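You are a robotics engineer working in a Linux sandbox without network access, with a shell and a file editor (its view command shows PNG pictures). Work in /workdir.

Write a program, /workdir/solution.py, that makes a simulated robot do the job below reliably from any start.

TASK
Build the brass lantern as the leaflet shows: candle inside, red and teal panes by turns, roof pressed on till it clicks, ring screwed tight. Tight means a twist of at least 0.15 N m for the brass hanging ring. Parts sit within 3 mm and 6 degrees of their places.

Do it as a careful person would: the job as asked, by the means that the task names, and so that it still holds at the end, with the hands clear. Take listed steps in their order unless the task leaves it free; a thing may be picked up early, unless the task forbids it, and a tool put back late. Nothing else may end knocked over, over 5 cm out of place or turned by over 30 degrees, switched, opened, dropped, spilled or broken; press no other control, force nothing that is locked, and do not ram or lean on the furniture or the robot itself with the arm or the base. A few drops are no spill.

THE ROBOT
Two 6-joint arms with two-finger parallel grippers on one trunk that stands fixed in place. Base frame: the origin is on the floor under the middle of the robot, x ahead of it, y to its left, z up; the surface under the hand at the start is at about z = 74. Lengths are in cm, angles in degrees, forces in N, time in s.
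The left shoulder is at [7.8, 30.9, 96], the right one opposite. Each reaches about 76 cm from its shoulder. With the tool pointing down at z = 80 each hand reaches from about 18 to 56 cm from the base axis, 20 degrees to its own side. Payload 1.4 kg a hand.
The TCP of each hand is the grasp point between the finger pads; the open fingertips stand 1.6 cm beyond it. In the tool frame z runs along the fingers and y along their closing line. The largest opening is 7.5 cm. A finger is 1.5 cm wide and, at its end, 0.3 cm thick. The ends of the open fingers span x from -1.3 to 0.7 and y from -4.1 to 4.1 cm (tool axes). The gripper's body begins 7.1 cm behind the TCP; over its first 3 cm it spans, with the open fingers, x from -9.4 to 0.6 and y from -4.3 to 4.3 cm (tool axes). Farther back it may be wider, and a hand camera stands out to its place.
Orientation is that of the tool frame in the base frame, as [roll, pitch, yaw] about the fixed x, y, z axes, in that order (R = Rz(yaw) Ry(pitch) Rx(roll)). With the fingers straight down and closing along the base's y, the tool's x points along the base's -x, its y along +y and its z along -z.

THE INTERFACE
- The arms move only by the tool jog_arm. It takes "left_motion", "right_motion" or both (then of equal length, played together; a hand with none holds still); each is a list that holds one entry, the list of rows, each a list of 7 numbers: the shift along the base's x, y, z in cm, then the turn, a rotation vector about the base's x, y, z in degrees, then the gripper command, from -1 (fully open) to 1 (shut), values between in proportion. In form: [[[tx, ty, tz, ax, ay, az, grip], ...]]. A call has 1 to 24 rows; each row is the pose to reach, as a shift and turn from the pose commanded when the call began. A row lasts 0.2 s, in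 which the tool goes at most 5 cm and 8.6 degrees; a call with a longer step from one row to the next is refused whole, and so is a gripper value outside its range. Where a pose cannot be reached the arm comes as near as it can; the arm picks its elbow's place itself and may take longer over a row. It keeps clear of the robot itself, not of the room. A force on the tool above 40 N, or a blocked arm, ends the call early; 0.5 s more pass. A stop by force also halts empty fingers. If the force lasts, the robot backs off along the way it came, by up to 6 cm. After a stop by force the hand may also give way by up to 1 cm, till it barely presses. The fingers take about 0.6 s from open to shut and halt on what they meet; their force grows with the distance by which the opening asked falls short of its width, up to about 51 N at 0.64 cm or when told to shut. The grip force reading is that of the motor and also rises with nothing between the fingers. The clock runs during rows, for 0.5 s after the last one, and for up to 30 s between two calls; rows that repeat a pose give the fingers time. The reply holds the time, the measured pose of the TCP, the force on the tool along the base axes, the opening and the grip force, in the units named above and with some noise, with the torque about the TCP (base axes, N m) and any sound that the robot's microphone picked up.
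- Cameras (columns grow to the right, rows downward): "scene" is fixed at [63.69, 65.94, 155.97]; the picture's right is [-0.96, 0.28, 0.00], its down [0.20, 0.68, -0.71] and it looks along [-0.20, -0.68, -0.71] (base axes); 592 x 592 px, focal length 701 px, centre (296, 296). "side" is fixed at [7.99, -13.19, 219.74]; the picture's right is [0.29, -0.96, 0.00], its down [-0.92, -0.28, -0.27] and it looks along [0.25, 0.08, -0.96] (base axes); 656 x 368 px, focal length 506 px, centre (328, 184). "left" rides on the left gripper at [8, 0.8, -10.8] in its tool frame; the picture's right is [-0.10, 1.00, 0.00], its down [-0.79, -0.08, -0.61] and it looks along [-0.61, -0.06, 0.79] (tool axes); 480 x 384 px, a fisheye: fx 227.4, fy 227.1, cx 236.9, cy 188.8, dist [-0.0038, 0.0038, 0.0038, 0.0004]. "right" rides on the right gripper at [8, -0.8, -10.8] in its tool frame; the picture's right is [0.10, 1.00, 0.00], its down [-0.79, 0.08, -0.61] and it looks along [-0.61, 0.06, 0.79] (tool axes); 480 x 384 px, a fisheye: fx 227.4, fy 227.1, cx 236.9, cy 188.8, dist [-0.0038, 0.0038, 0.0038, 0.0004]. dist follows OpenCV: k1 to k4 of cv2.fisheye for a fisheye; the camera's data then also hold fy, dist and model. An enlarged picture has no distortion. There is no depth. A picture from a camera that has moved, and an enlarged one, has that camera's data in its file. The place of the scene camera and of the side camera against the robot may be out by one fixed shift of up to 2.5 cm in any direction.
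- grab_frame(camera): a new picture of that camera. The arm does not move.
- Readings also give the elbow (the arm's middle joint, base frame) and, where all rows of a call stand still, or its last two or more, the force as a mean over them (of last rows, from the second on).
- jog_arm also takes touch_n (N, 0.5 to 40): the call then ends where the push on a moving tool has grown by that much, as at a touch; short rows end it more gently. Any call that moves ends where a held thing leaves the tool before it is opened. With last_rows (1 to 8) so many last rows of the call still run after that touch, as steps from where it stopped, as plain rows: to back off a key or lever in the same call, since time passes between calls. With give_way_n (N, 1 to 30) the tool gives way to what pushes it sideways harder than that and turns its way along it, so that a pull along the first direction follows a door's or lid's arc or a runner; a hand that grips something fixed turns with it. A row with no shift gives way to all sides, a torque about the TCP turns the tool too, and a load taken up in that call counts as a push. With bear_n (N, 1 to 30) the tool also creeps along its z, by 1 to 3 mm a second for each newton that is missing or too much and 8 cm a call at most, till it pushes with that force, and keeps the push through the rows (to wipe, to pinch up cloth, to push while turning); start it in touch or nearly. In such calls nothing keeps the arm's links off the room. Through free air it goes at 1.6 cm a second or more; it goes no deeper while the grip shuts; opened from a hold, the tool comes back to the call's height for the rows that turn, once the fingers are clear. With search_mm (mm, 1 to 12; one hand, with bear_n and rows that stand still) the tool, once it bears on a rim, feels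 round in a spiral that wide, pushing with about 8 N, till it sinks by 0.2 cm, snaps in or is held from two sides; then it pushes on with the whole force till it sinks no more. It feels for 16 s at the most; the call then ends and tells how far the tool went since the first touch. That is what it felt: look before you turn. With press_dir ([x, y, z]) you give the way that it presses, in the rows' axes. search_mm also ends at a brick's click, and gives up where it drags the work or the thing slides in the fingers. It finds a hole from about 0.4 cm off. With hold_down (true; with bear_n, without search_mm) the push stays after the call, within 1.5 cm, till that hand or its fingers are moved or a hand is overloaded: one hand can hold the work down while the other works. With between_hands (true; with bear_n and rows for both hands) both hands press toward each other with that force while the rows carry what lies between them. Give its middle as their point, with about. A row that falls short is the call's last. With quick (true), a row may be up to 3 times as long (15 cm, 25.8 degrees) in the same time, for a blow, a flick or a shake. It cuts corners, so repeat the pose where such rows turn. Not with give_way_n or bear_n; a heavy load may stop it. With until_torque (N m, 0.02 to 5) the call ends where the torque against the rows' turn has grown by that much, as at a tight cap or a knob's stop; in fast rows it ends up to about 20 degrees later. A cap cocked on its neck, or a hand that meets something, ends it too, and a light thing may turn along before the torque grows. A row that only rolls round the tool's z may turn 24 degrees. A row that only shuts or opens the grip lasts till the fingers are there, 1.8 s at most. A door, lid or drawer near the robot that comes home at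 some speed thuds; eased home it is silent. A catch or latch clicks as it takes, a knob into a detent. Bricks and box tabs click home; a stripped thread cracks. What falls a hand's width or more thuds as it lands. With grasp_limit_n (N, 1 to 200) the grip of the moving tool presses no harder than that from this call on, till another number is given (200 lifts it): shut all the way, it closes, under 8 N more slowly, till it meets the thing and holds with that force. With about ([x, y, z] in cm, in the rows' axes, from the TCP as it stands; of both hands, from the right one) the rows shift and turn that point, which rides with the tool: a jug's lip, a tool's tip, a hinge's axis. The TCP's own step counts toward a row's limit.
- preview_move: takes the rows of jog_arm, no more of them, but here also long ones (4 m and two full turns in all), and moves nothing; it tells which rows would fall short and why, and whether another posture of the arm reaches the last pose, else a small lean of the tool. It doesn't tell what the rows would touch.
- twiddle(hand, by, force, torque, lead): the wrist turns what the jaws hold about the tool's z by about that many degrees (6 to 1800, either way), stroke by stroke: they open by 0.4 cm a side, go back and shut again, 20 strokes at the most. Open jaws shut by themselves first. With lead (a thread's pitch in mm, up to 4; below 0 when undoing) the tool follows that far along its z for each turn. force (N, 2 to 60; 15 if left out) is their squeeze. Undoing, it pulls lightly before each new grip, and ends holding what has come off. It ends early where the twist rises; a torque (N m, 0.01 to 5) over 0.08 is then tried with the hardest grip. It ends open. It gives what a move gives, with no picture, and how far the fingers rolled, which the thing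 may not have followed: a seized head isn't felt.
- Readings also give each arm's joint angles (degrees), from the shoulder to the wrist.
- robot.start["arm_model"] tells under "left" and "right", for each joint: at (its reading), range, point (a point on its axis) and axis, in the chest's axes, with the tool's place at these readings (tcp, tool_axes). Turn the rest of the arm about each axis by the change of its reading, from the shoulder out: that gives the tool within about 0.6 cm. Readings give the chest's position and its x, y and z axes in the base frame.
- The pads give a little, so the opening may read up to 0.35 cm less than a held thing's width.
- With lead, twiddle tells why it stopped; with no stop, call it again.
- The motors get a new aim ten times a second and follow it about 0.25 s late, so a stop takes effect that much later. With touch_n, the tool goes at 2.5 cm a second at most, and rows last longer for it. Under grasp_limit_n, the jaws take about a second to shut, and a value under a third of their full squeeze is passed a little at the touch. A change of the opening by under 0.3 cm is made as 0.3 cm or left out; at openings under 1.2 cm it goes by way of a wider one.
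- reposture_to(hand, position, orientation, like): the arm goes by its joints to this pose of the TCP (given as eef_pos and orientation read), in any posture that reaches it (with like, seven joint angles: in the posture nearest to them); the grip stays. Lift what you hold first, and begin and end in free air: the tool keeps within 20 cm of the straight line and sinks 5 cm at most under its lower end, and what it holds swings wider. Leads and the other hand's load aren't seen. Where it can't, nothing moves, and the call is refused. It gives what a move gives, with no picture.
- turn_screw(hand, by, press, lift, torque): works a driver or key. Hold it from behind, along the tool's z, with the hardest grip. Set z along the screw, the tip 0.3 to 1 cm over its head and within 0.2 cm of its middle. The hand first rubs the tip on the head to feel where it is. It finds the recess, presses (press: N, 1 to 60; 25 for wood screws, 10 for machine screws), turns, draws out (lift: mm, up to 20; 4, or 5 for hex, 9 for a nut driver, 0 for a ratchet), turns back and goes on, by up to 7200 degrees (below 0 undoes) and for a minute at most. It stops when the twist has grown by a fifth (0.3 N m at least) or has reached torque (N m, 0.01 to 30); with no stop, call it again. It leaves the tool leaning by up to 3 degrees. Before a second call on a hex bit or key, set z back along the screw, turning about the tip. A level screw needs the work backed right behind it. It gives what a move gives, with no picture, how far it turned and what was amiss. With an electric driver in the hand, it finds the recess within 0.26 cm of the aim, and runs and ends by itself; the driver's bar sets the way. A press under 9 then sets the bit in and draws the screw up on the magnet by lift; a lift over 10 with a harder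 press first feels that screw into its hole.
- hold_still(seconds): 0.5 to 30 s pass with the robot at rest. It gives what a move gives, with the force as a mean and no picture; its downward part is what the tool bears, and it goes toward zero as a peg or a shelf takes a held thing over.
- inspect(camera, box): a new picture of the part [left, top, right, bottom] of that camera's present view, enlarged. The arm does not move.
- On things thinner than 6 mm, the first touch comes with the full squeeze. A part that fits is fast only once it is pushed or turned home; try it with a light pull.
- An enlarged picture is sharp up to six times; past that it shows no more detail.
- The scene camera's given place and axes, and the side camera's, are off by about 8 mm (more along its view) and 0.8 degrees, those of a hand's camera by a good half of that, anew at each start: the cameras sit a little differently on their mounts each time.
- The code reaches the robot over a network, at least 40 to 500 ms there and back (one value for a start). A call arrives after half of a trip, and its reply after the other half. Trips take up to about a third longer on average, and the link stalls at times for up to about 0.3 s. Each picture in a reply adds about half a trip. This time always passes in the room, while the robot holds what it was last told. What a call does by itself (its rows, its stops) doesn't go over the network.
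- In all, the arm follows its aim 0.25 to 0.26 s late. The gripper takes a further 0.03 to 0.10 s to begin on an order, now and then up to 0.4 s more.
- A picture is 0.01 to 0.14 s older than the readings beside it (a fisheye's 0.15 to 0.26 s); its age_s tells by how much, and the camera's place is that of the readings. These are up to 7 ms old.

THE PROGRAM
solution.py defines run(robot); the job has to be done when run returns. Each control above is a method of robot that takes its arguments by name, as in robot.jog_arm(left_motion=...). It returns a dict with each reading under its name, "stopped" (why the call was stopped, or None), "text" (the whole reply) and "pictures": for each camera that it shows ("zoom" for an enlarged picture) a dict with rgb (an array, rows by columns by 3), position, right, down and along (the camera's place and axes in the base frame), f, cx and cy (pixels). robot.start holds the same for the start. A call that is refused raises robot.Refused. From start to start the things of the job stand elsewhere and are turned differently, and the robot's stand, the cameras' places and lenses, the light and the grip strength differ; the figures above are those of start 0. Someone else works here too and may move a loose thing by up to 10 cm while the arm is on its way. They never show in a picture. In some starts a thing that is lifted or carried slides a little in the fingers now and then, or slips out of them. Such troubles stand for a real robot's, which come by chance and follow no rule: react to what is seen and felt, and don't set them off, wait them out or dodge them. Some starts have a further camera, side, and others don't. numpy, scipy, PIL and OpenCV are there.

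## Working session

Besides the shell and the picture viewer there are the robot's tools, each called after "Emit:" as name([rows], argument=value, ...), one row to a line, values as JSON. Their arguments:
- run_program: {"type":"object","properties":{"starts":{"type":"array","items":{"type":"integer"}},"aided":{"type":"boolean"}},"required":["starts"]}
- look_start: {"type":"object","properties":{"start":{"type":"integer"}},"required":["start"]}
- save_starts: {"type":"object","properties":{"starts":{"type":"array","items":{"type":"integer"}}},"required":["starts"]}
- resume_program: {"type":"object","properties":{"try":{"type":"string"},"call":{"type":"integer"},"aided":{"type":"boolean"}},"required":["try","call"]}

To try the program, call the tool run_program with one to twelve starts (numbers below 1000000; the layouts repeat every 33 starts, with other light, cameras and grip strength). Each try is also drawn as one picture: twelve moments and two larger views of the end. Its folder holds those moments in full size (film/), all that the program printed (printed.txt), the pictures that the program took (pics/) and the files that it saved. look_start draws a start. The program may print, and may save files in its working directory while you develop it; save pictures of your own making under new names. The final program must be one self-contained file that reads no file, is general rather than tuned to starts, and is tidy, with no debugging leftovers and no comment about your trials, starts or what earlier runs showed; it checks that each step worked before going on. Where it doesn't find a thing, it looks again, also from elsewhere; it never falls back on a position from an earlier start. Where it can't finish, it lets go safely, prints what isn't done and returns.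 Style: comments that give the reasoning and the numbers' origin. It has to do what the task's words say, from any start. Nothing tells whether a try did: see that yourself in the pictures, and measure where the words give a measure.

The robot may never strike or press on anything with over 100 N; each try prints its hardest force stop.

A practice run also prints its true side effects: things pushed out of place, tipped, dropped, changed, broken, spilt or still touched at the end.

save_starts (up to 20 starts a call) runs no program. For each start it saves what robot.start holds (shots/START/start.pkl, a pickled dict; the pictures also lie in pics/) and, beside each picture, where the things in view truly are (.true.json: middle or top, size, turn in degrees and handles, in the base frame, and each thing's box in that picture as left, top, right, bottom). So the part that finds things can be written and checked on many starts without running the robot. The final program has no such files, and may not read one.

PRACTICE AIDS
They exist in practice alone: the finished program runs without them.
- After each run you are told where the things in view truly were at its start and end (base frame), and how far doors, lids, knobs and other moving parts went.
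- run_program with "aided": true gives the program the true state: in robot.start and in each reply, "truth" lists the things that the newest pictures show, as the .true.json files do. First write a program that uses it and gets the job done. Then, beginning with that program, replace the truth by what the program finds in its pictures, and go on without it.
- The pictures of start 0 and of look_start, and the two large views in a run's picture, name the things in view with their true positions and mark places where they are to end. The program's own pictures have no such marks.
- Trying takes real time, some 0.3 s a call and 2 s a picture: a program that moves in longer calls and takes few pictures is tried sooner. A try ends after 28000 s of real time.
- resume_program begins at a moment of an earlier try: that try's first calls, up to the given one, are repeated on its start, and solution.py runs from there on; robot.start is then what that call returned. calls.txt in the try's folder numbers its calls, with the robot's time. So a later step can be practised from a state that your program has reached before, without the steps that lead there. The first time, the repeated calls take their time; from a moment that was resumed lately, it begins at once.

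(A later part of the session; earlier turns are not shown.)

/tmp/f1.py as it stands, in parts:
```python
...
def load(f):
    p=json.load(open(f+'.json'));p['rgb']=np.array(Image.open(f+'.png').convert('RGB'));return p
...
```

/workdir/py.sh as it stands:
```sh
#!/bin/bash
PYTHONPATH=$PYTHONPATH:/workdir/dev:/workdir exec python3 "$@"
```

Emit:
run_program(starts=[36,38,44,47,48,49,50,52])

```text
start 36: the program ran to its end; ended at 758 s after 488 calls; force stops 0; side effects: none; picture: runs/021_start36/film.png
truly, at the start (base frame, cm): brass lantern frame middle [58.7, 2.6, 79.6], turned 70.0 degrees; short battery candle middle [40.1, -14.4, 78.3], turned -14.0 degrees; red glass pane middle [36.2, 37.6, 79.4], turned -86.0 degrees; teal glass pane middle [46.2, 38.4, 79.4], turned -86.0 degrees; red glass pane middle [36.9, 29.6, 79.4], turned -86.0 degrees; teal glass pane middle [46.8, 30.4, 79.4], turned -86.0 degrees; red glass pane middle [37.5, 21.6, 79.4], turned -86.0 degrees; teal glass pane middle [47.4, 22.4, 79.4], turned -86.0 degrees; red glass bead middle [35.4, -23.5, 75.2], turned 148.0 degrees; brass lantern roof middle [57.8, -22.7, 79.3], turned 50.0 degrees; brass hanging ring middle [38.1, -46.7, 76.6], turned 71.0 degrees; pane rack middle [41.8, 30.0, 75.1], turned -86.0 degrees
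truly, at the end (base frame, cm): brass lantern frame middle [47.6, 1.1, 79.6], turned 41.0 degrees; short battery candle middle [47.7, 1.2, 80.1], turned -34.0 degrees; red glass pane middle [45.7, -4.4, 80.4], turned 162.0 degrees; teal glass pane middle [51.5, -3.2, 80.4], turned -138.0 degrees; red glass pane middle [43.9, 5.5, 80.4], turned -138.0 degrees; teal glass pane middle [41.9, 0.1, 80.4], turned -78.0 degrees; red glass pane middle [53.3, 2.3, 80.4], turned -79.0 degrees; teal glass pane middle [49.4, 6.6, 80.4], turned 161.0 degrees; red glass bead middle [47.6, 1.1, 93.3], turned 153.0 degrees; brass lantern roof middle [47.6, 1.1, 89.9], turned 101.0 degrees; brass hanging ring middle [47.6, 1.1, 97.1], turned 99.0 degrees; pane rack middle [41.8, 30.0, 75.1], turned -86.0 degrees
Trying again: the frame isn't where it was
The lantern is built.

start 38: the program ran to its end; ended at 1041 s after 678 calls; force stops 0; side effects: none; picture: runs/021_start38/film.png
truly, at the start (base frame, cm): brass lantern frame middle [45.6, -3.9, 79.6], turned 106.0 degrees; short battery candle middle [38.1, -26.9, 78.3], turned -80.0 degrees; red glass pane middle [38.5, 27.9, 79.4], turned -60.0 degrees; teal glass pane middle [47.2, 32.9, 79.4], turned -60.0 degrees; red glass pane middle [42.5, 21.0, 79.4], turned -60.0 degrees; teal glass pane middle [51.2, 26.0, 79.4], turned -60.0 degrees; red glass pane middle [46.6, 14.1, 79.4], turned -60.0 degrees; teal glass pane middle [55.2, 19.1, 79.4], turned -60.0 degrees; red glass bead middle [43.2, -34.2, 75.2], turned 127.0 degrees; brass lantern roof middle [57.1, -25.7, 79.3], turned 75.0 degrees; brass hanging ring middle [40.5, -40.5, 76.6], turned -75.0 degrees; pane rack middle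 [46.9, 23.5, 75.1], turned -60.0 degrees; fox lid middle [38.0, 82.0, 75.8], turned -84.0 degrees
truly, at the end (base frame, cm): brass lantern frame middle [43.6, -2.7, 79.6], turned 110.0 degrees; short battery candle middle [43.7, -2.7, 80.1], turned -63.0 degrees; red glass pane middle [48.1, -6.4, 80.4], turned -130.0 degrees; teal glass pane middle [47.1, 32.9, 79.4], turned -60.0 degrees; red glass pane middle [38.1, -4.7, 80.4], turned -70.0 degrees; teal glass pane middle [51.2, 26.0, 79.4], turned -60.0 degrees; red glass pane middle [44.6, 3.1, 80.4], turned 170.0 degrees; teal glass pane middle [41.2, -0.7, 80.1], turned -130.0 degrees; red glass bead middle [43.2, -34.2, 75.2], turned 127.0 degrees; brass lantern roof middle [57.1, -25.7, 79.3], turned 75.0 degrees; brass hanging ring middle [40.5, -40.5, 76.6], turned -75.0 degrees; pane rack middle [46.8, 23.5, 75.1], turned -60.0 degrees
Trying again: the teal pane isn't seen in its seat
Trying again: the teal pane isn't seen in its seat
Trying again: the teal pane lies where it can't be gripped
Trying again: the teal pane has fallen and is nowhere to be seen
Trying again: the teal pane has fallen and is nowhere to be seen
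Trying again: the teal pane has fallen and is nowhere to be seen
Giving up: the teal pane has fallen and is nowhere to be seen
Not done: teal pane, teal pane, teal pane, roof, bead, ring

start 44: the program ran to its end; ended at 767 s after 471 calls; force stops 0; side effects: none; picture: runs/021_start44/film.png
truly, at the start (base frame, cm): brass lantern frame middle [45.8, 4.1, 79.6], turned 8.0 degrees; short battery candle middle [33.2, -12.4, 78.3], turned 144.0 degrees; red glass pane middle [51.0, 37.2, 79.4], turned -65.0 degrees; teal glass pane middle [60.1, 41.4, 79.4], turned -65.0 degrees; red glass pane middle [54.3, 29.9, 79.4], turned -65.0 degrees; teal glass pane middle [63.4, 34.1, 79.4], turned -65.0 degrees; red glass pane middle [57.6, 22.6, 79.4], turned -65.0 degrees; teal glass pane middle [66.7, 26.8, 79.4], turned -65.0 degrees; red glass bead middle [57.9, -43.5, 75.2], turned 32.0 degrees; brass lantern roof middle [50.0, -19.7, 79.3], turned 56.0 degrees; brass hanging ring middle [47.0, -34.3, 76.6], turned 142.0 degrees; pane rack middle [58.8, 32.0, 75.1], turned -65.0 degrees
truly, at the end (base frame, cm): brass lantern frame middle [45.9, 4.1, 79.6], turned -3.0 degrees; short battery candle middle [45.9, 4.1, 80.1], turned 139.0 degrees; red glass pane middle [45.5, -1.7, 80.4], turned 177.0 degrees; teal glass pane middle [50.7, 0.9, 80.4], turned -123.0 degrees; red glass pane middle [41.0, 7.3, 80.4], turned -124.0 degrees; teal glass pane middle [40.7, 1.5, 80.4], turned -63.0 degrees; red glass pane middle [51.0, 6.8, 80.4], turned -64.0 degrees; teal glass pane middle [46.1, 10.0, 80.4], turned 176.0 degrees; red glass bead middle [45.8, 4.1, 93.3], turned 89.0 degrees; brass lantern roof middle [45.9,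 4.1, 89.9], turned 117.0 degrees; brass hanging ring middle [45.9, 4.1, 97.1], turned -141.0 degrees; pane rack middle [58.8, 32.0, 75.1], turned -65.0 degrees
The lantern is built.

start 47: the program ran to its end; ended at 726 s after 497 calls; force stops 0; side effects: none; picture: runs/021_start47/film.png
truly, at the start (base frame, cm): brass lantern frame middle [57.8, 6.1, 79.6], turned -124.0 degrees; short battery candle middle [38.7, -8.0, 78.3], turned 146.0 degrees; red glass pane middle [40.4, 42.6, 79.4], turned -84.0 degrees; teal glass pane middle [50.4, 43.5, 79.4], turned -84.0 degrees; red glass pane middle [41.2, 34.6, 79.4], turned -84.0 degrees; teal glass pane middle [51.2, 35.6, 79.4], turned -84.0 degrees; red glass pane middle [42.0, 26.7, 79.4], turned -84.0 degrees; teal glass pane middle [51.9, 27.6, 79.4], turned -84.0 degrees; red glass bead middle [43.0, -22.8, 75.2], turned 25.0 degrees; brass lantern roof middle [55.1, -19.3, 79.3], turned -98.0 degrees; brass hanging ring middle [45.1, -33.8, 76.6], turned -1.0 degrees; pane rack middle [46.2, 35.1, 75.1], turned -84.0 degrees
truly, at the end (base frame, cm): brass lantern frame middle [46.4, 3.2, 79.6], turned -125.0 degrees; short battery candle middle [46.5, 3.3, 80.1], turned 139.0 degrees; red glass pane middle [51.2, -0.1, 80.4], turned -125.0 degrees; teal glass pane middle [51.7, 5.6, 80.4], turned -65.0 degrees; red glass pane middle [41.1, 0.8, 80.4], turned -65.0 degrees; teal glass pane middle [46.0, -2.6, 80.4], turned 175.0 degrees; red glass pane middle [46.8, 9.0, 80.4], turned 175.0 degrees; teal glass pane middle [41.7, 6.5, 80.4], turned -125.0 degrees; red glass bead middle [46.4, 3.2, 93.3], turned 53.0 degrees; brass lantern roof middle [46.4,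 3.2, 89.9], turned -65.0 degrees; brass hanging ring middle [46.4, 3.2, 97.1], turned 31.0 degrees; pane rack middle [46.2, 35.1, 75.1], turned -84.0 degrees
Trying again: the roof isn't where it was
The lantern is built.

start 48: the program ran to its end; ended at 900 s after 686 calls; force stops 0; side effects: none; picture: runs/021_start48/film.png
truly, at the start (base frame, cm): brass lantern frame middle [56.8, -7.7, 79.6], turned -152.0 degrees; short battery candle middle [36.8, -15.9, 78.3], turned 82.0 degrees; red glass pane middle [48.1, 35.3, 79.4], turned -91.0 degrees; teal glass pane middle [58.1, 35.2, 79.4], turned -91.0 degrees; red glass pane middle [48.0, 27.3, 79.4], turned -91.0 degrees; teal glass pane middle [58.0, 27.2, 79.4], turned -91.0 degrees; red glass pane middle [47.9, 19.3, 79.4], turned -91.0 degrees; teal glass pane middle [57.9, 19.2, 79.4], turned -91.0 degrees; red glass bead middle [41.8, -8.9, 75.2], turned -162.0 degrees; brass lantern roof middle [52.5, -36.9, 79.3], turned -131.0 degrees; brass hanging ring middle [36.3, -39.0, 76.6], turned 6.0 degrees; pane rack middle [53.0, 27.2, 75.1], turned -91.0 degrees
truly, at the end (base frame, cm): brass lantern frame middle [50.1, 2.0, 79.6], turned -122.0 degrees; short battery candle middle [50.2, 2.1, 80.1], turned 80.0 degrees; red glass pane middle [55.1, -1.0, 80.4], turned -122.0 degrees; teal glass pane middle [58.1, 35.2, 79.4], turned -91.0 degrees; red glass pane middle [45.0, -0.8, 80.4], turned -62.0 degrees; teal glass pane middle [58.0, 27.2, 79.4], turned -91.0 degrees; red glass pane middle [50.2, 7.8, 80.4], turned 179.0 degrees; teal glass pane middle [47.5, 3.8, 80.2], turned -121.0 degrees; red glass bead middle [41.8, -8.9, 75.2], turned -162.0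 degrees; brass lantern roof middle [52.5, -36.9, 79.3], turned -131.0 degrees; brass hanging ring middle [36.3, -39.0, 76.6], turned 6.0 degrees; pane rack middle [53.0, 27.2, 75.1], turned -91.0 degrees
Trying again: the teal pane isn't seen in its seat
Trying again: the teal pane isn't seen in its seat
Trying again: the teal pane has fallen and is nowhere to be seen
Trying again: the teal pane has fallen and is nowhere to be seen
Trying again: the teal pane has fallen and is nowhere to be seen
Trying again: the teal pane has fallen and is nowhere to be seen
Giving up: the teal pane has fallen and is nowhere to be seen
Not done: teal pane, teal pane, teal pane, roof, bead, ring

start 49: the program ran to its end; ended at 665 s after 462 calls; force stops 0; side effects: none; picture: runs/021_start49/film.png
truly, at the start (base frame, cm): brass lantern frame middle [43.3, -7.3, 79.6], turned -60.0 degrees; short battery candle middle [40.1, -31.6, 78.3], turned 162.0 degrees; red glass pane middle [56.0, 29.3, 79.4], turned -103.0 degrees; teal glass pane middle [65.7, 27.0, 79.4], turned -103.0 degrees; red glass pane middle [54.2, 21.5, 79.4], turned -103.0 degrees; teal glass pane middle [63.9, 19.2, 79.4], turned -103.0 degrees; red glass pane middle [52.4, 13.7, 79.4], turned -103.0 degrees; teal glass pane middle [62.2, 11.4, 79.4], turned -103.0 degrees; red glass bead middle [38.8, -25.2, 75.2], turned -168.0 degrees; brass lantern roof middle [56.8, -36.0, 79.3], turned 64.0 degrees; brass hanging ring middle [65.4, -54.1, 76.6], turned 145.0 degrees; fox lid middle [43.0, 77.0, 75.8], turned -84.0 degrees
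truly, at the end (base frame, cm): brass lantern frame middle [41.0, -4.9, 79.6], turned -90.0 degrees; short battery candle middle [41.0, -4.9, 80.1], turned 163.0 degrees; red glass pane middle [38.1, -9.9, 80.4], turned 150.0 degrees; teal glass pane middle [43.9, -9.9, 80.4], turned -150.0 degrees; red glass pane middle [38.0, 0.1, 80.4], turned -149.0 degrees; teal glass pane middle [35.2, -5.0, 80.4], turned -89.0 degrees; red glass pane middle [46.7, -4.8, 80.4], turned -90.0 degrees; teal glass pane middle [43.8, 0.2, 80.4], turned 151.0 degrees; red glass bead middle [41.0, -4.9, 93.3], turned -164.0 degrees; brass lantern roof middle [41.0, -4.9, 89.9], turned 90.0 degrees; brass hanging ring middle [41.0, -4.9, 97.1], turned -170.0 degrees; pane rack middle [59.0, 20.4, 75.1], turned -103.0 degrees
The lantern is built.

start 50: the program ran to its end; ended at 777 s after 484 calls; force stops 0; side effects: none; picture: runs/021_start50/film.png
truly, at the start (base frame, cm): brass lantern frame middle [41.8, 9.9, 79.6], turned -89.0 degrees; short battery candle middle [29.0, -18.1, 78.3], turned 120.0 degrees; red glass pane middle [33.0, 45.1, 79.4], turned -95.0 degrees; teal glass pane middle [43.0, 44.2, 79.4], turned -95.0 degrees; red glass pane middle [32.3, 37.1, 79.4], turned -95.0 degrees; teal glass pane middle [42.2, 36.2, 79.4], turned -95.0 degrees; red glass pane middle [31.5, 29.2, 79.4], turned -95.0 degrees; teal glass pane middle [41.5, 28.2, 79.4], turned -95.0 degrees; red glass bead middle [23.9, 8.8, 75.2], turned -21.0 degrees; brass lantern roof middle [41.3, -14.5, 79.3], turned -91.0 degrees; brass hanging ring middle [46.8, -30.1, 76.6], turned -48.0 degrees; pane rack middle [37.2, 36.7, 75.1], turned -95.0 degrees
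truly, at the end (base frame, cm): brass lantern frame middle [40.8, 9.5, 79.6], turned -64.0 degrees; short battery candle middle [40.8, 9.5, 80.1], turned 99.0 degrees; red glass pane middle [45.5, 6.1, 80.4], turned -124.0 degrees; teal glass pane middle [46.0, 12.0, 80.4], turned -64.0 degrees; red glass pane middle [35.6, 6.9, 80.4], turned -64.0 degrees; teal glass pane middle [40.4, 3.7, 80.4], turned 176.0 degrees; red glass pane middle [41.3, 15.3, 80.4], turned 176.0 degrees; teal glass pane middle [35.9, 12.7, 80.4], turned -124.0 degrees; red glass bead middle [40.8, 9.4, 93.3], turned -57.0 degrees; brass lantern roof middle [40.8, 9.5, 89.9], turned -64.0 degrees; brass hanging ring middle [40.8, 9.5, 97.1], turned -58.0 degrees; pane rack middle [37.2, 36.7, 75.1], turned -95.0 degrees
The lantern is built.

start 52: the program ran to its end; ended at 952 s after 515 calls; force stops 0; side effects: none; picture: runs/021_start52/film.png
truly, at the start (base frame, cm): brass lantern frame middle [47.3, 5.9, 79.6], turned 90.0 degrees; short battery candle middle [37.7, -7.7, 78.3], turned -142.0 degrees; red glass pane middle [47.2, 41.9, 79.4], turned -62.0 degrees; teal glass pane middle [56.0, 46.7, 79.4], turned -62.0 degrees; red glass pane middle [51.0, 34.9, 79.4], turned -62.0 degrees; teal glass pane middle [59.8, 39.6, 79.4], turned -62.0 degrees; red glass pane middle [54.8, 27.8, 79.4], turned -62.0 degrees; teal glass pane middle [63.6, 32.6, 79.4], turned -62.0 degrees; red glass bead middle [45.1, -24.4, 75.2], turned 96.0 degrees; brass lantern roof middle [60.1, -16.4, 79.3], turned 68.0 degrees; brass hanging ring middle [43.9, -36.3, 76.6], turned -83.0 degrees; pane rack middle [55.4, 37.2, 75.1], turned -62.0 degrees
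truly, at the end (base frame, cm): brass lantern frame middle [45.9, 5.6, 79.6], turned 108.0 degrees; short battery candle middle [45.9, 5.6, 80.1], turned -154.0 degrees; red glass pane middle [50.2, 1.8, 80.4], turned -132.0 degrees; teal glass pane middle [51.3, 7.4, 80.4], turned -71.0 degrees; red glass pane middle [40.3, 3.7, 80.4], turned -71.0 degrees; teal glass pane middle [44.7, -0.1, 80.4], turned 169.0 degrees; red glass pane middle [47.0, 11.2, 80.4], turned 168.0 degrees; teal glass pane middle [41.4, 9.4, 80.4], turned -132.0 degrees; red glass bead middle [45.9, 5.6, 93.3], turned 116.0 degrees; brass lantern roof middle [45.9, 5.6, 89.9], turned 108.0 degrees; brass hanging ring middle [45.9, 5.6, 97.1], turned -61.0 degrees; pane rack middle [55.3, 37.2, 75.1], turned -62.0 degrees
Trying again: stopped in row 8 (left hand): the held thing left the tool; the commanded pose is now the measured one
The lantern is built.
```

```bash
cd /workdir; for s in 38 48; do echo == $s; awk '/===== teal/{c++} c==1' runs/021_start$s/log.txt | head -60 | cut -c1-170; done
```

```text
== 38
[214 261s] ===== teal pane
[214 261s] short [0.]
[214 261s] grip left 35.0 42.44
[218 269s]    locate left teal pane 0.91 0.79 [ 0.15  0.34 -0.15  0.61  0.06  0.14]
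[221 274s] shut 5.32 [ 0.09  0.04  0.21 -0.29 -0.11  0.07]
[223 276s]    locate left teal pane 0.91 0.83 [ 0.08  0.01  0.02 -0.05 -0.48  0.11]
[228 286s]    locate left teal pane 0.85 0.83 [-0.08  0.05 -0.01  0.18  0.39 -0.22]
[229 286s]    locate left teal pane 0.9 0.84 [ 0.03 -0.01 -0.03 -0.14 -0.23  0.03]
[229 286s]    locate left frame 0.81 0.65 [-0.2  -0.19  0.06 -0.13  0.13 -0.1 ]
[229 286s]   gauge left [-0.13  0.15 -0.04 -0.01 -0.13  0.16] [0.04 0.03 0.03]
[230 286s]    locate right teal pane 0.76 0.72 [-0.31  0.13 -0.03 -0.19 -0.05  0.7 ]
[230 286s]    locate right frame 0.85 0.29 [ 0.04  0.13 -0.07  0.18 -0.31  0.02]
[230 286s]   gauge right [-0.22  0.16  0.03 -0.51 -0.21  0.63] [0.06 0.12 0.04]
[235 292s]  hover [ 0.02  0.01 -0.08 -0.13 -0.09 -0.03] room 11.76 lag [ 0.08 -0.5  -0.65  0.34 -0.23 -0.05]
[236 294s]  lower 0 [ 0.22 -0.2   0.74] [-0.1  0.3  0.5]
[237 295s]  lower 0 [ 0.5  -0.39  0.6 ] [ 0.9 -1.3  0.2]
[238 296s]  lower 0 [ 0.53 -0.34  0.01] [ 1.2 -0.7  0.2]
[240 299s]  lower 7.5 [ 0.53 -0.36  0.48] [ 2.4 -1.4  1.2]
[241 302s]  lower 3.33 [ 0.51 -0.46  0.34] [ 2.7 -2.2  1.2]
[245 305s]   seen right frame q 0.84 miss 1.55 [43.61 -2.62 50.04] 
[246 305s]    locate right frame 0.83 1.0 [ 0.01  0.07 -0.07 -0.01  0.02  0.08]
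[246 305s]    locate right teal pane 0.24 0.31 [-0.57 -0.02 -0.31  0.34  0.46 -0.55]
[247 305s]    locate left frame 0.75 0.99 [-0.18 -0.17  0.12 -0.09  0.09  0.13]
[247 305s]    locate left teal pane 0.63 0.58 [ 0.08  0.21  1.19  0.31 -0.48 -0.22]
[248 305s]    locate scene frame 0.81 0.82 [-0.05 -0.1  -0.03 -0.01 -0.   -0.05]
[248 305s]    locate scene teal pane 0.23 0.42 [-0.12 -0.06  0.01 -0.   -0.09  0.08]
[249 305s]    locate side frame 0.79 0.56 [-0.05 -0.08  0.14 -0.1  -0.14  0.02]
[249 305s]    locate side teal pane 0.0 0.0 [-0. -0.  0. -0.  0. -0.]
[255 315s]   seen left frame q 0.82 miss 1.7 [43.63 -2.65 50.06] 
[256 315s]    locate left frame 0.81 1.0 [-0.07 -0.07  0.05 -0.07  0.13  0.01]
[256 315s]    locate left teal pane 0.53 0.82 [-0.54  0.46  0.68  0.03  1.24 -0.24]
[261 324s]   seen right frame q 0.75 miss 2.05 [43.63 -2.64 50.05] 
[262 324s]    locate right frame 0.75 1.0 [ 0.12  0.07  0.06  0.11 -0.11  0.03]
[262 324s]    locate right teal pane 0.22 0.39 [-0.02 -0.02  0.08  0.05 -0.07  0.17]
[262 324s] TROUBLE the teal pane isn't seen in its seat
== 48
[212 271s] ===== teal pane
[212 271s] short [0.]
[212 271s] grip left 35.0 10.86
[217 278s]    locate left teal pane 0.92 0.78 [-0.5   0.33 -0.23  0.35  0.23  0.36]
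[219 282s] shut 5.3 [ 0.02 -0.11 -0.   -0.11  0.06 -0.12]
[221 284s]    locate left teal pane 0.91 0.84 [-0.07 -0.08 -0.01 -0.08 -0.56 -0.09]
[225 290s]    locate left teal pane 0.91 0.84 [ 0.   -0.    0.03  0.    0.39 -0.06]
[226 290s]    locate left teal pane 0.9 0.85 [-0.    0.   -0.   -0.    0.07 -0.01]
[226 290s]    locate left frame 0.86 0.65 [ 0.   -0.08  0.03 -0.19  0.07 -0.11]
[226 290s]   gauge left [-0.04 -0.03 -0.02  0.07  0.22  0.14] [0.03 0.03 0.03]
[227 290s]    locate right teal pane 0.9 0.76 [-0.23  0.05 -0.11 -0.09  0.15  0.67]
[227 290s]    locate right frame 0.85 0.27 [ 0.05  0.14 -0.2   0.01  0.05 -0.07]
[227 290s]   gauge right [-0.09 -0.07  0.07 -0.04  0.12  0.74] [0.07 0.1  0.04]
[234 299s]  hover [ 0.01 -0.01  0.1   0.05  0.03  0.25] room 11.98 lag [ 0.07 -0.4  -0.29 -0.06 -0.12 -0.12]
[235 300s]  lower 0 [ 0.28 -0.14  0.75] [ 0.  -0.3  0.2]
[236 302s]  lower 0 [ 0.58 -0.2   0.4 ] [ 2.3 -0.9 -0.7]
[238 305s]  lower 7.5 [ 0.43 -0.45  0.37] [-2.1  2.5 -0.8]
[239 308s]  lower 3.12 [ 0.55 -0.43  0.27] [ 2.5 -1.3  1.6]
[243 311s]   seen right frame q 0.79 miss 1.87 [49.43  1.58 57.91] 
[244 311s]    locate right frame 0.78 1.0 [-0.01  0.06 -0.16  0.01  0.11  0.04]
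[244 311s]    locate right teal pane 0.11 0.36 [-0.57 -0.12 -0.26  0.45  0.32 -0.3 ]
[245 311s]    locate left frame 0.84 1.0 [-0.02 -0.06  0.09 -0.06 -0.01 -0.01]
[245 311s]    locate left teal pane 0.65 0.59 [ 0.05  0.16  1.38 -0.1  -0.65  0.26]
[246 311s]    locate scene frame 0.56 0.5 [ 0.11  0.04  0.    0.02 -0.02 -0.04]
[246 311s]    locate scene teal pane 0.22 0.55 [-0.44  0.53  0.97  0.12 -0.2  -0.04]
[247 311s]    locate side frame 0.75 0.76 [ 0.21 -0.24  0.13 -0.02 -0.   -0.04]
[247 311s]    locate side teal pane 0.0 0.0 [ 0. -0.  0. -0. -0. -0.]
[252 321s]   seen left frame q 0.89 miss 2.0 [49.52  1.64 57.91] 
[253 321s]    locate left frame 0.89 1.0 [ 0.07 -0.02  0.01 -0.01  0.09  0.13]
[253 321s]    locate left teal pane 0.37 0.65 [-0.44  0.13  1.06 -0.27  0.54  0.16]
[258 330s]   seen right frame q 0.79 miss 3.59 [49.53  1.81 57.87] 
[259 330s]    locate right frame 0.79 1.0 [ 0.14  0.03  0.18  0.08 -0.32 -0.  ]
[259 330s]    locate right teal pane 0.14 0.32 [ 0.09 -0.02  0.1   0.05  0.25 -0.4 ]
[259 330s] TROUBLE the teal pane isn't seen in its seat
```

```bash
cd /workdir && for d in runs/021_start*; do echo == $d; awk '/=====/{p=($0~/pane/); if(p) printf "\n%s ", $4} p&&/hover/{sub(/.*room/,"room"); printf "%s ",$0} p&&/lower 0 /{sub(/.*lower 0 /,""); sub(/\].*/,"]"); printf "%s",$0} p&&/lower 7.5/{sub(/.*lower 7.5 /,""); sub(/\].*/,"]"); printf " -> %s",$0}' $d/log.txt | tr -s ' '; echo; done
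```

```text
== runs/021_start36

red room 10.25 lag [-0.05 0.19 0.15 -0.55 0.02 0.09] [-0.05 0.05 0.01] -> [-0.01 -0.13 0.1 ]
red room 12.2 lag [ 0.06 -0.05 0.2 -0.2 -0.12 -0.27] [0.03 0.07 0.11] -> [ 0.02 0.1 -0.09]
red room 9.67 lag [ 0.14 0.24 -0.21 -0.48 -0.53 -0.05] [ 0.02 -0.03 0.19] -> [0.04 0.07 0.16]
teal room 9.48 lag [ 0.12 -0.43 -0.31 0.2 -0.08 -0.05] [-0.02 0.05 0.33] -> [0.05 0.11 0.3 ]
teal room 9.36 lag [-0.06 -0.31 0.08 -0.41 0.21 -0.06] [ 0.03 -0.05 0.38] -> [-0.12 -0.04 0.11]
teal room 4.01 lag [-0. -0.44 -0.33 -0.08 0.08 -0.14] [ 0.02 -0.14 0.67][-0.01 -0.02 -0.1 ] -> [ 0. 0.01 -0.15]
== runs/021_start38

red room 9.4 lag [ 0.06 0.16 -0.16 -0.23 -0.17 0.02] [ 0.03 -0.14 0.11] -> [-0.07 0.09 0.22]
red room 8.89 lag [ 0.01 -0.37 -0.31 0.05 0.18 -0.04] [ 0.08 -0.08 0.33] -> [-0.04 0.01 0.12]
red room 4.07 lag [ 0.04 -0.81 -0.19 0.43 0.01 -0.1 ] [0.02 0.06 0.64][-0.01 0.03 0.02] -> [ 0.12 -0.04 0.33]
teal room 11.76 lag [ 0.08 -0.5 -0.65 0.34 -0.23 -0.05] [ 0.22 -0.2 0.74][ 0.5 -0.39 0.6 ][ 0.53 -0.34 0.01] -> [ 0.53 -0.36 0.48]
teal 
teal 
teal 
teal 
teal 
teal 
== runs/021_start44

red room 9.29 lag [ 0.09 -0.39 -0.14 -0.29 0.26 0.1 ] [ 0.18 -0.15 0.82][ 0.02 -0.01 -0.01] -> [-0.05 -0.08 0.16]
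red room 11.11 lag [ 0.2 -0.03 0.22 -0.58 0.44 0.16] [ 0.01 -0.07 0.24] -> [-0.06 0.07 -0.02]
red room 8.85 lag [ 0.15 0.25 -0.01 -0.43 -0.12 0.26] [-0.01 0.01 0.07] -> [-0.03 0.05 0.08]
teal room 9.0 lag [ 0.04 0.29 -0.18 -0.08 -0.47 -0.04] [-0.05 0.03 0.1 ] -> [-0.06 0.09 0.01]
teal room 9.02 lag [ 0.05 0.27 -0.35 -0.11 0.24 0.13] [ 0.1 -0.03 0.23] -> [-0. -0.02 0.12]
teal room 4.9 lag [-0.04 -0.83 0.59 -0.82 -0.2 -0.35] [-0.05 -0.06 0.19] -> [0.06 0.04 0.29]
== runs/021_start47

red room 9.07 lag [ 0.07 0.21 -0.17 -0.04 -0.11 -0.1 ] [-0.04 -0.01 0.17] -> [0.14 0.07 0.28]
red room 9.42 lag [-0.01 -0.41 0.16 -0.11 0.27 0.12] [-0.02 -0.05 0.42][ 0.05 0.08 -0.06] -> [-0.06 0.02 0.09]
red room 5.46 lag [ 0.08 -0.72 0.55 -0.89 -0.18 0.01] [0.04 0.04 0. ] -> [-0.01 -0.1 0.22]
teal room 12.09 lag [-0. 0.26 -0.06 -0.5 -0.53 -0.11] [-0.01 -0.14 -0.01] -> [0.04 0.07 0.02]
teal room 8.96 lag [ 0.1 0.3 -0.12 -0.41 -0.1 -0.12] [ 0.05 -0.09 0.18] -> [0.1 0.04 0.11]
teal room 9.49 lag [ 0.08 -0.24 0.13 -0.51 0.26 0.05] [ 0.12 -0.06 0.38] -> [0.02 0.02 0.18]
== runs/021_start48

red room 9.31 lag [ 0.14 0.11 0.15 -0.29 -0.16 -0.05] [ 0.01 -0.05 0.13] -> [0.03 0.08 0.17]
red room 9.13 lag [ 0.12 -0.36 0.25 -0.52 0.35 0.26] [-0.01 -0.08 0.08] -> [-0.14 -0.08 0.16]
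red room 4.9 lag [-0.04 -0.94 0.36 -0.5 -0.29 -0.26] [-0.09 -0.08 0.24] -> [0.09 0.03 0.3 ]
teal room 11.98 lag [ 0.07 -0.4 -0.29 -0.06 -0.12 -0.12] [ 0.28 -0.14 0.75][ 0.58 -0.2 0.4 ] -> [ 0.43 -0.45 0.37]
teal 
teal 
teal 
teal 
teal 
teal 
== runs/021_start49

red room 9.78 lag [ 0.1 -0.14 0.48 -0.78 -0.02 -0.12] [ 0.09 -0.1 0.27] -> [ 0.03 -0.07 0.28]
red room 11.78 lag [-0.14 -0.01 0.29 -0.69 -0.07 -0.41] [0.02 0.01 0.14] -> [0.02 0.02 0.08]
red room 10.01 lag [ 0.14 0.22 -0.63 0.1 -0.05 -0.03] [ 0.02 -0.09 0.33] -> [-0.06 0.04 0.1 ]
teal room 9.04 lag [ 0.11 -0.18 -0.31 0.13 -0.33 0.18] [ 0.06 -0.09 0.51][-0.05 0.08 -0.15] -> [-0.03 0.11 0.22]
teal room 6.29 lag [ 0.06 -0.43 0.43 -0.69 0.4 0.43] [ 0.01 -0.01 0.27] -> [-0. -0.01 0.19]
teal room 3.92 lag [-0.1 -0.76 -0.29 -0.09 -0.1 0.05] [ 0. -0.03 0.44][ 0.02 -0.02 -0.03] -> [0.05 0.02 0.46]
== runs/021_start50

red room 8.11 lag [-0.12 0.23 -0.33 -0.29 0.03 -0.13] [0.1 0.03 0.13] -> [-0.01 0.05 0.08]
red room 8.09 lag [-0.18 0.25 0.12 -0.42 0.22 0.11] [ 0.11 0.12 -0.02] -> [ 0.04 -0. 0.11]
red room 9.55 lag [ 0.05 -0.32 -0.65 0.32 0.12 0.16] [ 0.05 -0.08 0.42][ 0.03 0.01 -0.04] -> [0.09 0. 0.31]
teal room 9.17 lag [ 0.03 -0.08 -0.71 0.5 0.22 0.04] [0.09 0.02 0.45][ 0.04 0. -0.13] -> [0.04 0.02 0. ]
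teal room 10.97 lag [ 0.2 0.1 -0.06 -0.57 0.03 0.19] [0.05 0.01 0.14] -> [0.04 0.09 0.16]
teal room 11.06 lag [ 0.06 -0.1 -0.35 -0.19 0.26 0.09] [ 0.08 -0.18 0.46][ 0.07 0.1 -0.03] -> [-0.01 0.01 0.08]
== runs/021_start52

red room 8.45 lag [ 0.2 -0. 0.17 -0.53 0.15 0.39] [-0. -0.12 0.01] -> [0.04 0.03 0.04]
red room 10.27 lag [ 0.12 -0.24 -0.18 -0.06 0.33 0.22] [ 0.11 -0.13 0.27] -> [0.01 0.07 0.18]
red room 7.03 lag [ 0.08 -0.22 -0.47 -0.17 0.45 0.1 ] [ 0.11 -0.02 0.46][ 0.03 0.04 -0.16] -> [0.11 0.03 0.2 ]
teal room 10.8 lag [ 0.29 -0.25 -0.08 -0.24 0.1 -0.23] [-0.01 -0.11 0.27] -> [0.01 0.07 0.03]
teal room 10.02 lag [ 0.2 0.11 -0.03 -0.31 0.1 0.12] [-0.01 -0.02 0.06] -> [0.07 0.2 0.17]
teal room 10.65 lag [ 0.19 -0.42 -0. -0.26 0.66 0.51] [ 0.09 -0.06 0.41][ 0.08 -0. 0.02] -> [-0.04 0.02 0.02]
```

```bash
cd /workdir && diff <(sed -n '/def lower/,/def put_candle/p' /tmp/src_017/9_job.py) <(sed -n '/def lower/,/def put_candle/p' src/9_job.py); cat dev/calls.py; ./py.sh dev/calls.py 021_start48 228 240 | cut -c1-260; ls runs/021_start48 runs/021_start48/fit | head -20
```

```text
4,7c4,9
<         for _ in range(2):  # the joints' friction alone can hold it up by half a centimetre
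<             left = offset(seat, arm.tool() @ arm.load.T)[2] - height
<             dbg(' lower', height, offset(seat, arm.tool() @ arm.load.T), arm.force)
<             if left < slack:
---
>         for pushes in range(3):  # the joints' friction alone can hold it up by half a centimetre
>             if pushes:
>                 arm.follow([pose([*np.clip(-miss[:2], -0.2, 0.2), -0.5]) @ arm.tool()] * 2, arm.lag())
>             miss = (arm.tool() @ arm.load.T - up(height) @ seat)[:3, 3]
>             dbg(' lower', height, miss, arm.force)
>             if miss[2] < slack:
9d10
<             arm.follow([up(-0.5) @ arm.tool()] * 2, arm.lag())
import pickle,sys,numpy as np
np.set_printoptions(precision=1,suppress=True,linewidth=200)
st,rec=pickle.load(open('/workdir/runs/%s/rec.pkl'%sys.argv[1],'rb'))
for i in range(int(sys.argv[2]),int(sys.argv[3])+1):
    k,kw,o=rec[i-1]
    if k!='jog_arm': continue
    h='left' if 'left_motion' in kw else 'right'
    print(i,h,len(kw[h+'_motion'][0]),np.array(o[h+'_eef_pos']),np.array(o[h+'_joint angles'])[[0,1,3,4,5,6]],np.array(o[h+'_force']),o[h+'_opening'],(o['stopped'] or '')[:70])
228 left 4 [45.7  6.2 95.2] [25.5 18.8 95.3 28.4 75.2  3. ] [ 3.6 -1.1  0.3] 5.3 
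229 left 2 [45.5  6.1 94.9] [25.5 18.8 96.  27.9 74.8  3.1] [ 1.4  0.  -0.9] 5.3 
230 left 2 [45.6  6.  95. ] [25.5 18.8 96.  27.7 74.8  3.2] [ 0.9  1.  -1. ] 5.3 
231 left 2 [45.5  6.  95. ] [25.5 18.8 96.  27.8 74.8  3.2] [ 0.9  0.7 -1.7] 5.3 
232 left 2 [45.5  6.  95.1] [25.5 18.6 95.9 27.9 74.9  3.6] [ 1.2 -0.4 -1.3] 5.3 
233 left 2 [45.6  6.  95.2] [25.5 18.6 95.7 28.  74.9  3.6] [-0.6  1.2 -0.9] 5.3 
234 left 2 [45.6  6.1 95.3] [25.5 18.6 95.4 28.4 75.1  3.5] [-1.2  0.4 -1.1] 5.3 
235 left 6 [45.8  6.  94.8] [25.4 18.6 96.9 26.1 74.8  3.2] [ 0.  -0.3  0.2] 5.3 
236 left 2 [45.9  6.  94.5] [25.4 18.5 98.3 23.9 74.8  3.1] [ 2.3 -0.9 -0.7] 5.3 
237 left 7 [45.1  4.4 93.4] [33.3 18.3 99.9 22.  90.7  2.1] [ 3.9 -2.7  0.4] 5.3 
238 left 5 [44.8  4.  92.8] [ 34.1  18.9 100.5  21.1  91.6   2.4] [-2.1  2.5 -0.8] 5.3 
239 left 9 [44.9  4.  88.3] [ 34.   22.2 106.9  11.   91.6   2.4] [ 2.5 -1.3  1.6] 5.3 
240 left 2 [45.   3.9 88.2] [ 34.2  22.4 107.1  10.5  91.8   2.5] [ 2.1 -1.5 -1.1] 5.3 
runs/021_start48:
calls.txt
dump
film
film.png
fit
log.txt
pics
printed.txt
rec.pkl
snap
solution.py

runs/021_start48/fit:
0009.jpg
0010.jpg
0011.jpg
0012.jpg
0013.jpg
0014.jpg
```

```bash
cd /workdir && cat dev/off.py; cat > /tmp/t5.py <<'EOF'
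import pickle,glob,re,sys,numpy as np
np.set_printoptions(precision=2,suppress=True,linewidth=220,sign=' ',floatmode='fixed')
ns={}
exec(open('/workdir/src/1_geometry.py').read(),ns)
inverse=ns['inverse']
def lag(d,n):
    A=pickle.load(open('%s/snap/%d.pkl'%(d,n),'rb'))[2]['left']
    return inverse('left',A['command'])[0]-A['q'],A['q']
for d in sorted(glob.glob('/workdir/runs/021_start*'))[:5]:
    L=open(d+'/log.txt').read().split('\n'); pane=False; g=None
    print(d[-7:])
    for l in L:
        if '=====' in l: pane='pane' in l
        m=re.match(r'\[(\d+)',l)
        if not pane or not m: continue
        n=int(m[1])
        if 'gauge' in l or 'locate' in l: g=n
        if ' hover' in l:
            (l0,q0),(a,qa),(b,qb),(c,qc)=lag(d,g),lag(d,g+1),lag(d,n),lag(d,n+1)
            print(n-g-1,'glide dq',(qa-q0)[1:4],'lag',a[1:4],'settled',b[1:4],'lower dq',(qc-qb)[1:4],'lag',c[1:4])
EOF
./py.sh /tmp/t5.py
```

```text
import sys,pickle,json,glob,os
sys.path.insert(0,'/workdir/dev')
os.system('cd /workdir; cat src/[1-9]*.py > dev/lib.py; echo "\ndef dbg(*a): print(*a) if VERB else None\nVERB=0" >> dev/lib.py')
import lib
from lib import *
np.set_printoptions(precision=2,suppress=True,linewidth=200)
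def job(t,n):
    J,S,A=pickle.load(open('/workdir/runs/%s/snap/%d.pkl'%(t,n),'rb'))
    j=Job.__new__(Job); vars(j).update(J); j.robot=None; j.survey=Survey.__new__(Survey); vars(j.survey).update(S); j.arms={}
    for h in A:
        a=j.arms[h]=Arm.__new__(Arm); vars(a).update(A[h]); a.robot=None; a.survey=j.survey
    return j
def pic(f):
    p=json.load(open(f[:-3]+'json')); p['rgb']=cv2.imread(f)[...,::-1].copy(); return p
lib._draw=lambda *a:None
def modern(j):
    j.litter=getattr(j,'litter',[])
    for s in j.todo:
        for k,v in dict(astray=None,fastened=False,entries=0,failed_grips=[]).items(): vars(s).setdefault(k,v)
    return j
def retable(j):
    feet = np.concatenate([apply(T, SHAPES[name].corners())[:, :2] for name, T in j.things()])
    j.table = ConvexHull(np.r_[feet, np.minimum(feet, [feet[:, 0].min() + 1.5, np.inf])]).equations
def picmap(t):
    st,rec=pickle.load(open('/workdir/runs/%s/rec.pkl'%t,'rb'))
    calls=[i+1 for i,(k,kw,o) in enumerate(rec) if k in('grab_frame','inspect')]
    fs=sorted([f for f in glob.glob('/workdir/runs/%s/pics/*.png'%t) if '/000_' not in f],key=lambda f:int(os.path.basename(f).split('_')[0]))
    assert len(fs)==len(calls),(len(fs),len(calls))
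    return dict(zip(calls,fs))
start36
1 glide dq [ 0.55  1.35 -1.90] lag [ 0.20  0.04 -0.43] settled [ 0.19  0.15 -0.55] lower dq [ 0.48  2.04 -2.44] lag [ 0.25  0.14 -0.66]
3 glide dq [ 0.01  2.40 -3.54] lag [ 0.04  0.21 -0.54] settled [-0.05  0.20 -0.20] lower dq [ 0.25  1.97 -2.36] lag [ 0.19  0.09 -0.19]
0 glide dq [ 0.80  0.02 -0.95] lag [ 0.24 -0.21 -0.48] settled [ 0.24 -0.21 -0.48] lower dq [ 0.14  2.14 -2.44] lag [ 0.26  0.19 -0.96]
6 glide dq [ 0.51  1.58 -2.58] lag [ 0.19  0.43 -0.72] settled [-0.43 -0.31  0.20] lower dq [-0.01  1.47 -1.75] lag [-0.02 -0.18 -0.18]
6 glide dq [ 0.34  2.31 -4.06] lag [-0.19  0.73 -1.06] settled [-0.31  0.08 -0.41] lower dq [ 0.01  1.83 -2.20] lag [ 0.06  0.30 -0.70]
4 glide dq [ 0.14  3.32 -4.11] lag [-0.17  0.26 -0.52] settled [-0.44 -0.33 -0.08] lower dq [ 0.10  1.18 -1.49] lag [ 0.03  0.28 -0.67]
start38
1 glide dq [ 0.01  2.60 -3.81] lag [-0.02  0.31 -0.68] settled [ 0.16 -0.16 -0.23] lower dq [ 0.66  1.43 -2.09] lag [ 0.21 -0.05 -0.16]
5 glide dq [ 1.24  0.72 -2.76] lag [-0.04  0.37 -0.80] settled [-0.37 -0.31  0.05] lower dq [ 0.06  1.92 -2.45] lag [ 0.01 -0.26  0.09]
5 glide dq [-0.16  4.41 -4.27] lag [-0.71  0.97 -1.23] settled [-0.81 -0.19  0.43] lower dq [-0.45  1.95 -1.61] lag [-0.26  0.22 -0.23]
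4 glide dq [ 1.42  0.89 -2.43] lag [-0.02  0.97 -1.44] settled [-0.50 -0.65  0.34] lower dq [ 0.25  0.64 -1.40] lag [-0.14  0.37 -0.44]
start44
0 glide dq [-0.36  2.91 -3.60] lag [-0.39 -0.14 -0.29] settled [-0.39 -0.14 -0.29] lower dq [ 0.20  0.71 -1.46] lag [ 0.14  0.61 -0.88]
1 glide dq [ 0.27  1.44 -2.19] lag [-0.04  0.36 -0.75] settled [-0.03  0.22 -0.58] lower dq [ 0.45  1.52 -2.08] lag [ 0.10  0.56 -0.94]
1 glide dq [ 0.24  0.80 -1.20] lag [ 0.08  0.20 -0.60] settled [ 0.25 -0.01 -0.43] lower dq [ 0.52  1.80 -2.18] lag [ 0.31  0.07 -0.54]
1 glide dq [-0.02  2.35 -3.37] lag [-0.03  0.42 -0.66] settled [ 0.29 -0.18 -0.08] lower dq [ 0.88  1.20 -1.64] lag [ 0.40 -0.06 -0.40]
3 glide dq [-0.46  2.58 -2.78] lag [-0.33  0.26 -0.55] settled [ 0.27 -0.35 -0.11] lower dq [ 0.62  1.19 -1.90] lag [ 0.21  0.25 -0.68]
0 glide dq [-0.99  3.50 -3.97] lag [-0.83  0.59 -0.82] settled [-0.83  0.59 -0.82] lower dq [-0.23  2.78 -2.84] lag [-0.46  0.33 -0.71]
start47
1 glide dq [ 0.66  0.71 -1.88] lag [ 0.29  0.02 -0.26] settled [ 0.21 -0.17 -0.04] lower dq [ 0.34  1.61 -1.81] lag [ 0.26  0.19 -0.55]
5 glide dq [ 0.49  3.40 -4.45] lag [-0.02  0.25 -0.63] settled [-0.41  0.16 -0.11] lower dq [-0.09  1.84 -2.08] lag [ 0.05  0.37 -0.50]
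3 glide dq [ 0.64  1.85 -3.83] lag [-0.11  0.39 -0.73] settled [-0.72  0.55 -0.89] lower dq [-0.13  2.79 -2.86] lag [-0.70  0.50 -0.82]
0 glide dq [ 0.94  2.43 -4.00] lag [ 0.26 -0.06 -0.50] settled [ 0.26 -0.06 -0.50] lower dq [ 0.81  1.76 -2.66] lag [ 0.19 -0.06 -0.34]
1 glide dq [ 1.27  0.64 -2.08] lag [ 0.39 -0.08 -0.42] settled [ 0.30 -0.12 -0.41] lower dq [ 0.38  1.55 -2.09] lag [ 0.23  0.36 -0.74]
4 glide dq [ 0.27  0.12 -0.96] lag [ 0.21  0.39 -0.70] settled [-0.24  0.13 -0.51] lower dq [ 0.21  1.64 -2.00] lag [-0.18  0.82 -1.06]
start48
1 glide dq [ 0.49  0.51 -1.36] lag [ 0.16 -0.04 -0.11] settled [ 0.11  0.15 -0.29] lower dq [ 0.46  1.78 -2.10] lag [-0.07  0.77 -0.87]
3 glide dq [ 0.06  2.56 -3.16] lag [-0.22  0.87 -1.13] settled [-0.36  0.25 -0.52] lower dq [ 0.05  2.37 -2.77] lag [-0.13  0.01 -0.26]
3 glide dq [ 0.20  3.47 -3.55] lag [-0.64  1.01 -1.00] settled [-0.94  0.36 -0.50] lower dq [-0.24  2.62 -2.70] lag [-0.61  0.21 -0.52]
6 glide dq [ 0.72  2.44 -3.62] lag [ 0.14  0.15 -0.68] settled [-0.40 -0.29 -0.06] lower dq [ 0.07  1.44 -2.32] lag [ 0.06  0.48 -0.52]
```

```bash
cd /workdir && for s in 38 48; do echo == $s; grep -E "make_out|seek|SOUGHT|TROUBLE" runs/021_start$s/log.txt | head -16 | cut -c1-200; done; echo; grep -B8 -A3 "TROUBLE" runs/021_start36/log.txt | cut -c1-150 | head -30
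```

```text
== 38
[262 324s] TROUBLE the teal pane isn't seen in its seat
[284 345s] TROUBLE the teal pane isn't seen in its seat
[306 366s] > seek teal pane [39.17  0.94 80.45]
[314 370s]    make_out scene teal pane [-1.03 -1.04 -1.07 -1.08 -1.09 -1.09 -1.09 -1.1 ] 22 0.0 0.0 1.0 [ 39.64 -11.39  74.15] 90.78 
[324 381s]    make_out left teal pane [ 0.3  -0.02 -0.03 -0.08 -0.18 -0.19 -0.28 -0.3 ] 7 0.83 0.63 3.99 [47.86 -1.68 75.27] 38.45 
[325 381s]    make_out scene teal pane [-0.16 -1.03 -1.04 -1.07 -1.08 -1.09 -1.09 -1.09] 23 0.78 0.14 4.09 [ 41.71 -10.8   72.97] 99.48 
[335 399s]    make_out left teal pane [ 0.25  0.22 -0.03 -0.07 -0.09 -0.17 -0.27 -0.3 ] 6 0.88 0.43 4.53 [43.52 -7.17 74.58] 38.07 
[336 399s]    make_out scene teal pane [-0.13 -1.03 -1.04 -1.07 -1.08 -1.08 -1.09 -1.09] 23 0.81 0.14 4.12 [ 41.72 -10.81  72.96] 99.64 
[346 417s]    make_out scene teal pane [-0.2  -1.03 -1.04 -1.07 -1.08 -1.09 -1.09 -1.09] 19 0.68 0.11 3.07 [ 40.57 -11.29  74.02] 80.14 
[356 430s]    make_out left teal pane [0.68 0.59 0.51 0.48 0.44 0.43 0.4  0.39] 20 0.92 0.37 0.23 [53.31 -3.26 74.68] 88.76 
[356 430s]  SOUGHT [53.31 -3.26 74.91] 91.24 [-0.97  0.25 -0.02] [-0.24 -0.94 -0.25]
[356 430s] TROUBLE the teal pane lies where it can't be gripped
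[365 460s] > seek teal pane [53.31 -3.26 74.91]
[373 468s]    make_out left teal pane [-1.1  -1.19 -1.19 -1.25 -1.26 -1.26 -1.27 -1.27] 17 0.0 0.0 1.96 [46.76 -9.24 73.53] 74.1 
[374 468s]    make_out scene teal pane [-1.03 -1.08 -1.09 -1.1  -1.1  -1.1  -1.1  -1.1 ] 23 0.0 0.0 1.29 [ 40.14 -12.06  74.79] 87.27 
[375 468s]    make_out right teal pane [0.27 0.27 0.23 0.22 0.17 0.16 0.15 0.14] 4 0.31 1.0 -0.12 [66.66 15.33 78.47] 115.25 
== 48
[259 330s] TROUBLE the teal pane isn't seen in its seat
[281 353s] TROUBLE the teal pane isn't seen in its seat
[303 374s] > seek teal pane [44.62  4.83 80.45]
[322 389s]    make_out left teal pane [ 0.07  0.05 -0.06 -0.06 -0.08 -0.09 -0.12 -0.13] 23 0.88 0.26 3.7 [54.03  1.98 73.89] 71.18 
[323 389s]    make_out right teal pane [-1.   -1.   -1.   -1.   -1.   -1.14 -1.14 -1.15] 8 0.0 0.0 -0.25 [52.27  6.49 79.07] 123.74 
[324 389s]    make_out left teal pane [0.32 0.3  0.21 0.17 0.15 0.14 0.13 0.12] 13 0.37 1.0 -2.27 [68.47  3.36 81.11] 123.91 
[334 415s]    make_out left teal pane [ 0.21  0.12  0.05  0.03 -0.   -0.01 -0.05 -0.09] 9 0.89 0.46 5.15 [50.11 -3.28 73.92] 37.91 
[335 415s]    make_out left teal pane [0.22 0.21 0.2  0.17 0.17 0.15 0.11 0.11] 11 0.3 1.0 0.54 [66.4   4.84 78.51] 49.76 
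[354 445s]    make_out left teal pane [0.37 0.13 0.12 0.07 0.07 0.04 0.02 0.02] 14 0.75 0.32 0.51 [55.69  0.46 74.89] 78.94 
[355 445s]    make_out right teal pane [ 0.17  0.09 -1.01 -1.1  -1.1  -1.1  -1.11 -1.12] 12 0.55 0.3 -0.14 [51.18  7.8  79.5 ] 35.17 
[356 445s]    make_out left teal pane [0.27 0.27 0.26 0.23 0.21 0.21 0.19 0.19] 18 0.33 1.0 0.33 [65.99  3.34 78.53] 55.39 
[366 477s]    make_out left teal pane [-0.11 -0.14 -0.17 -0.19 -0.21 -0.4  -0.94 -1.2 ] 17 0.86 0.16 5.18 [50.21 -7.92 73.05] 60.71 
[367 477s]    make_out left teal pane [ 0.31  0.1  -0.04 -0.07 -0.12 -0.13 -0.14 -0.15] 9 0.71 0.34 0.64 [49.1  -3.82 78.08] 40.64 
[377 494s] TROUBLE the teal pane has fallen and is nowhere to be seen
[384 498s] > seek teal pane [44.62  4.83 80.45]
[400 509s]    make_out left teal pane [ 0.06  0.01  0.01 -0.04 -0.04 -0.06 -0.07 -0.08] 13 0.92 0.31 4.74 [54.17  1.58 73.63] 49.57 

[62 58s]   seen scene ring q 0.86 miss 0.58 [ 37.36 -46.57  71.  ] 
[62 58s] ===== candle
[62 58s] short [1.1  7.88 0.   5.51 1.2  6.81 2.33 3.59 3.72 5.03]
[62 58s] goal [47.5  3. ] -3.05 [0. 0. 0. 0. 0. 0. 0. 0. 0. 0.]
[66 70s]   FALSE sight left frame
[67 70s]   FALSE sight right frame
[68 70s]   FALSE sight scene frame
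[69 70s]   FALSE sight side frame
[69 70s] TROUBLE the frame isn't where it was
[69 70s] ===== candle
[72 78s]   FALSE sight scene frame
[73 78s]   FALSE sight right frame
```

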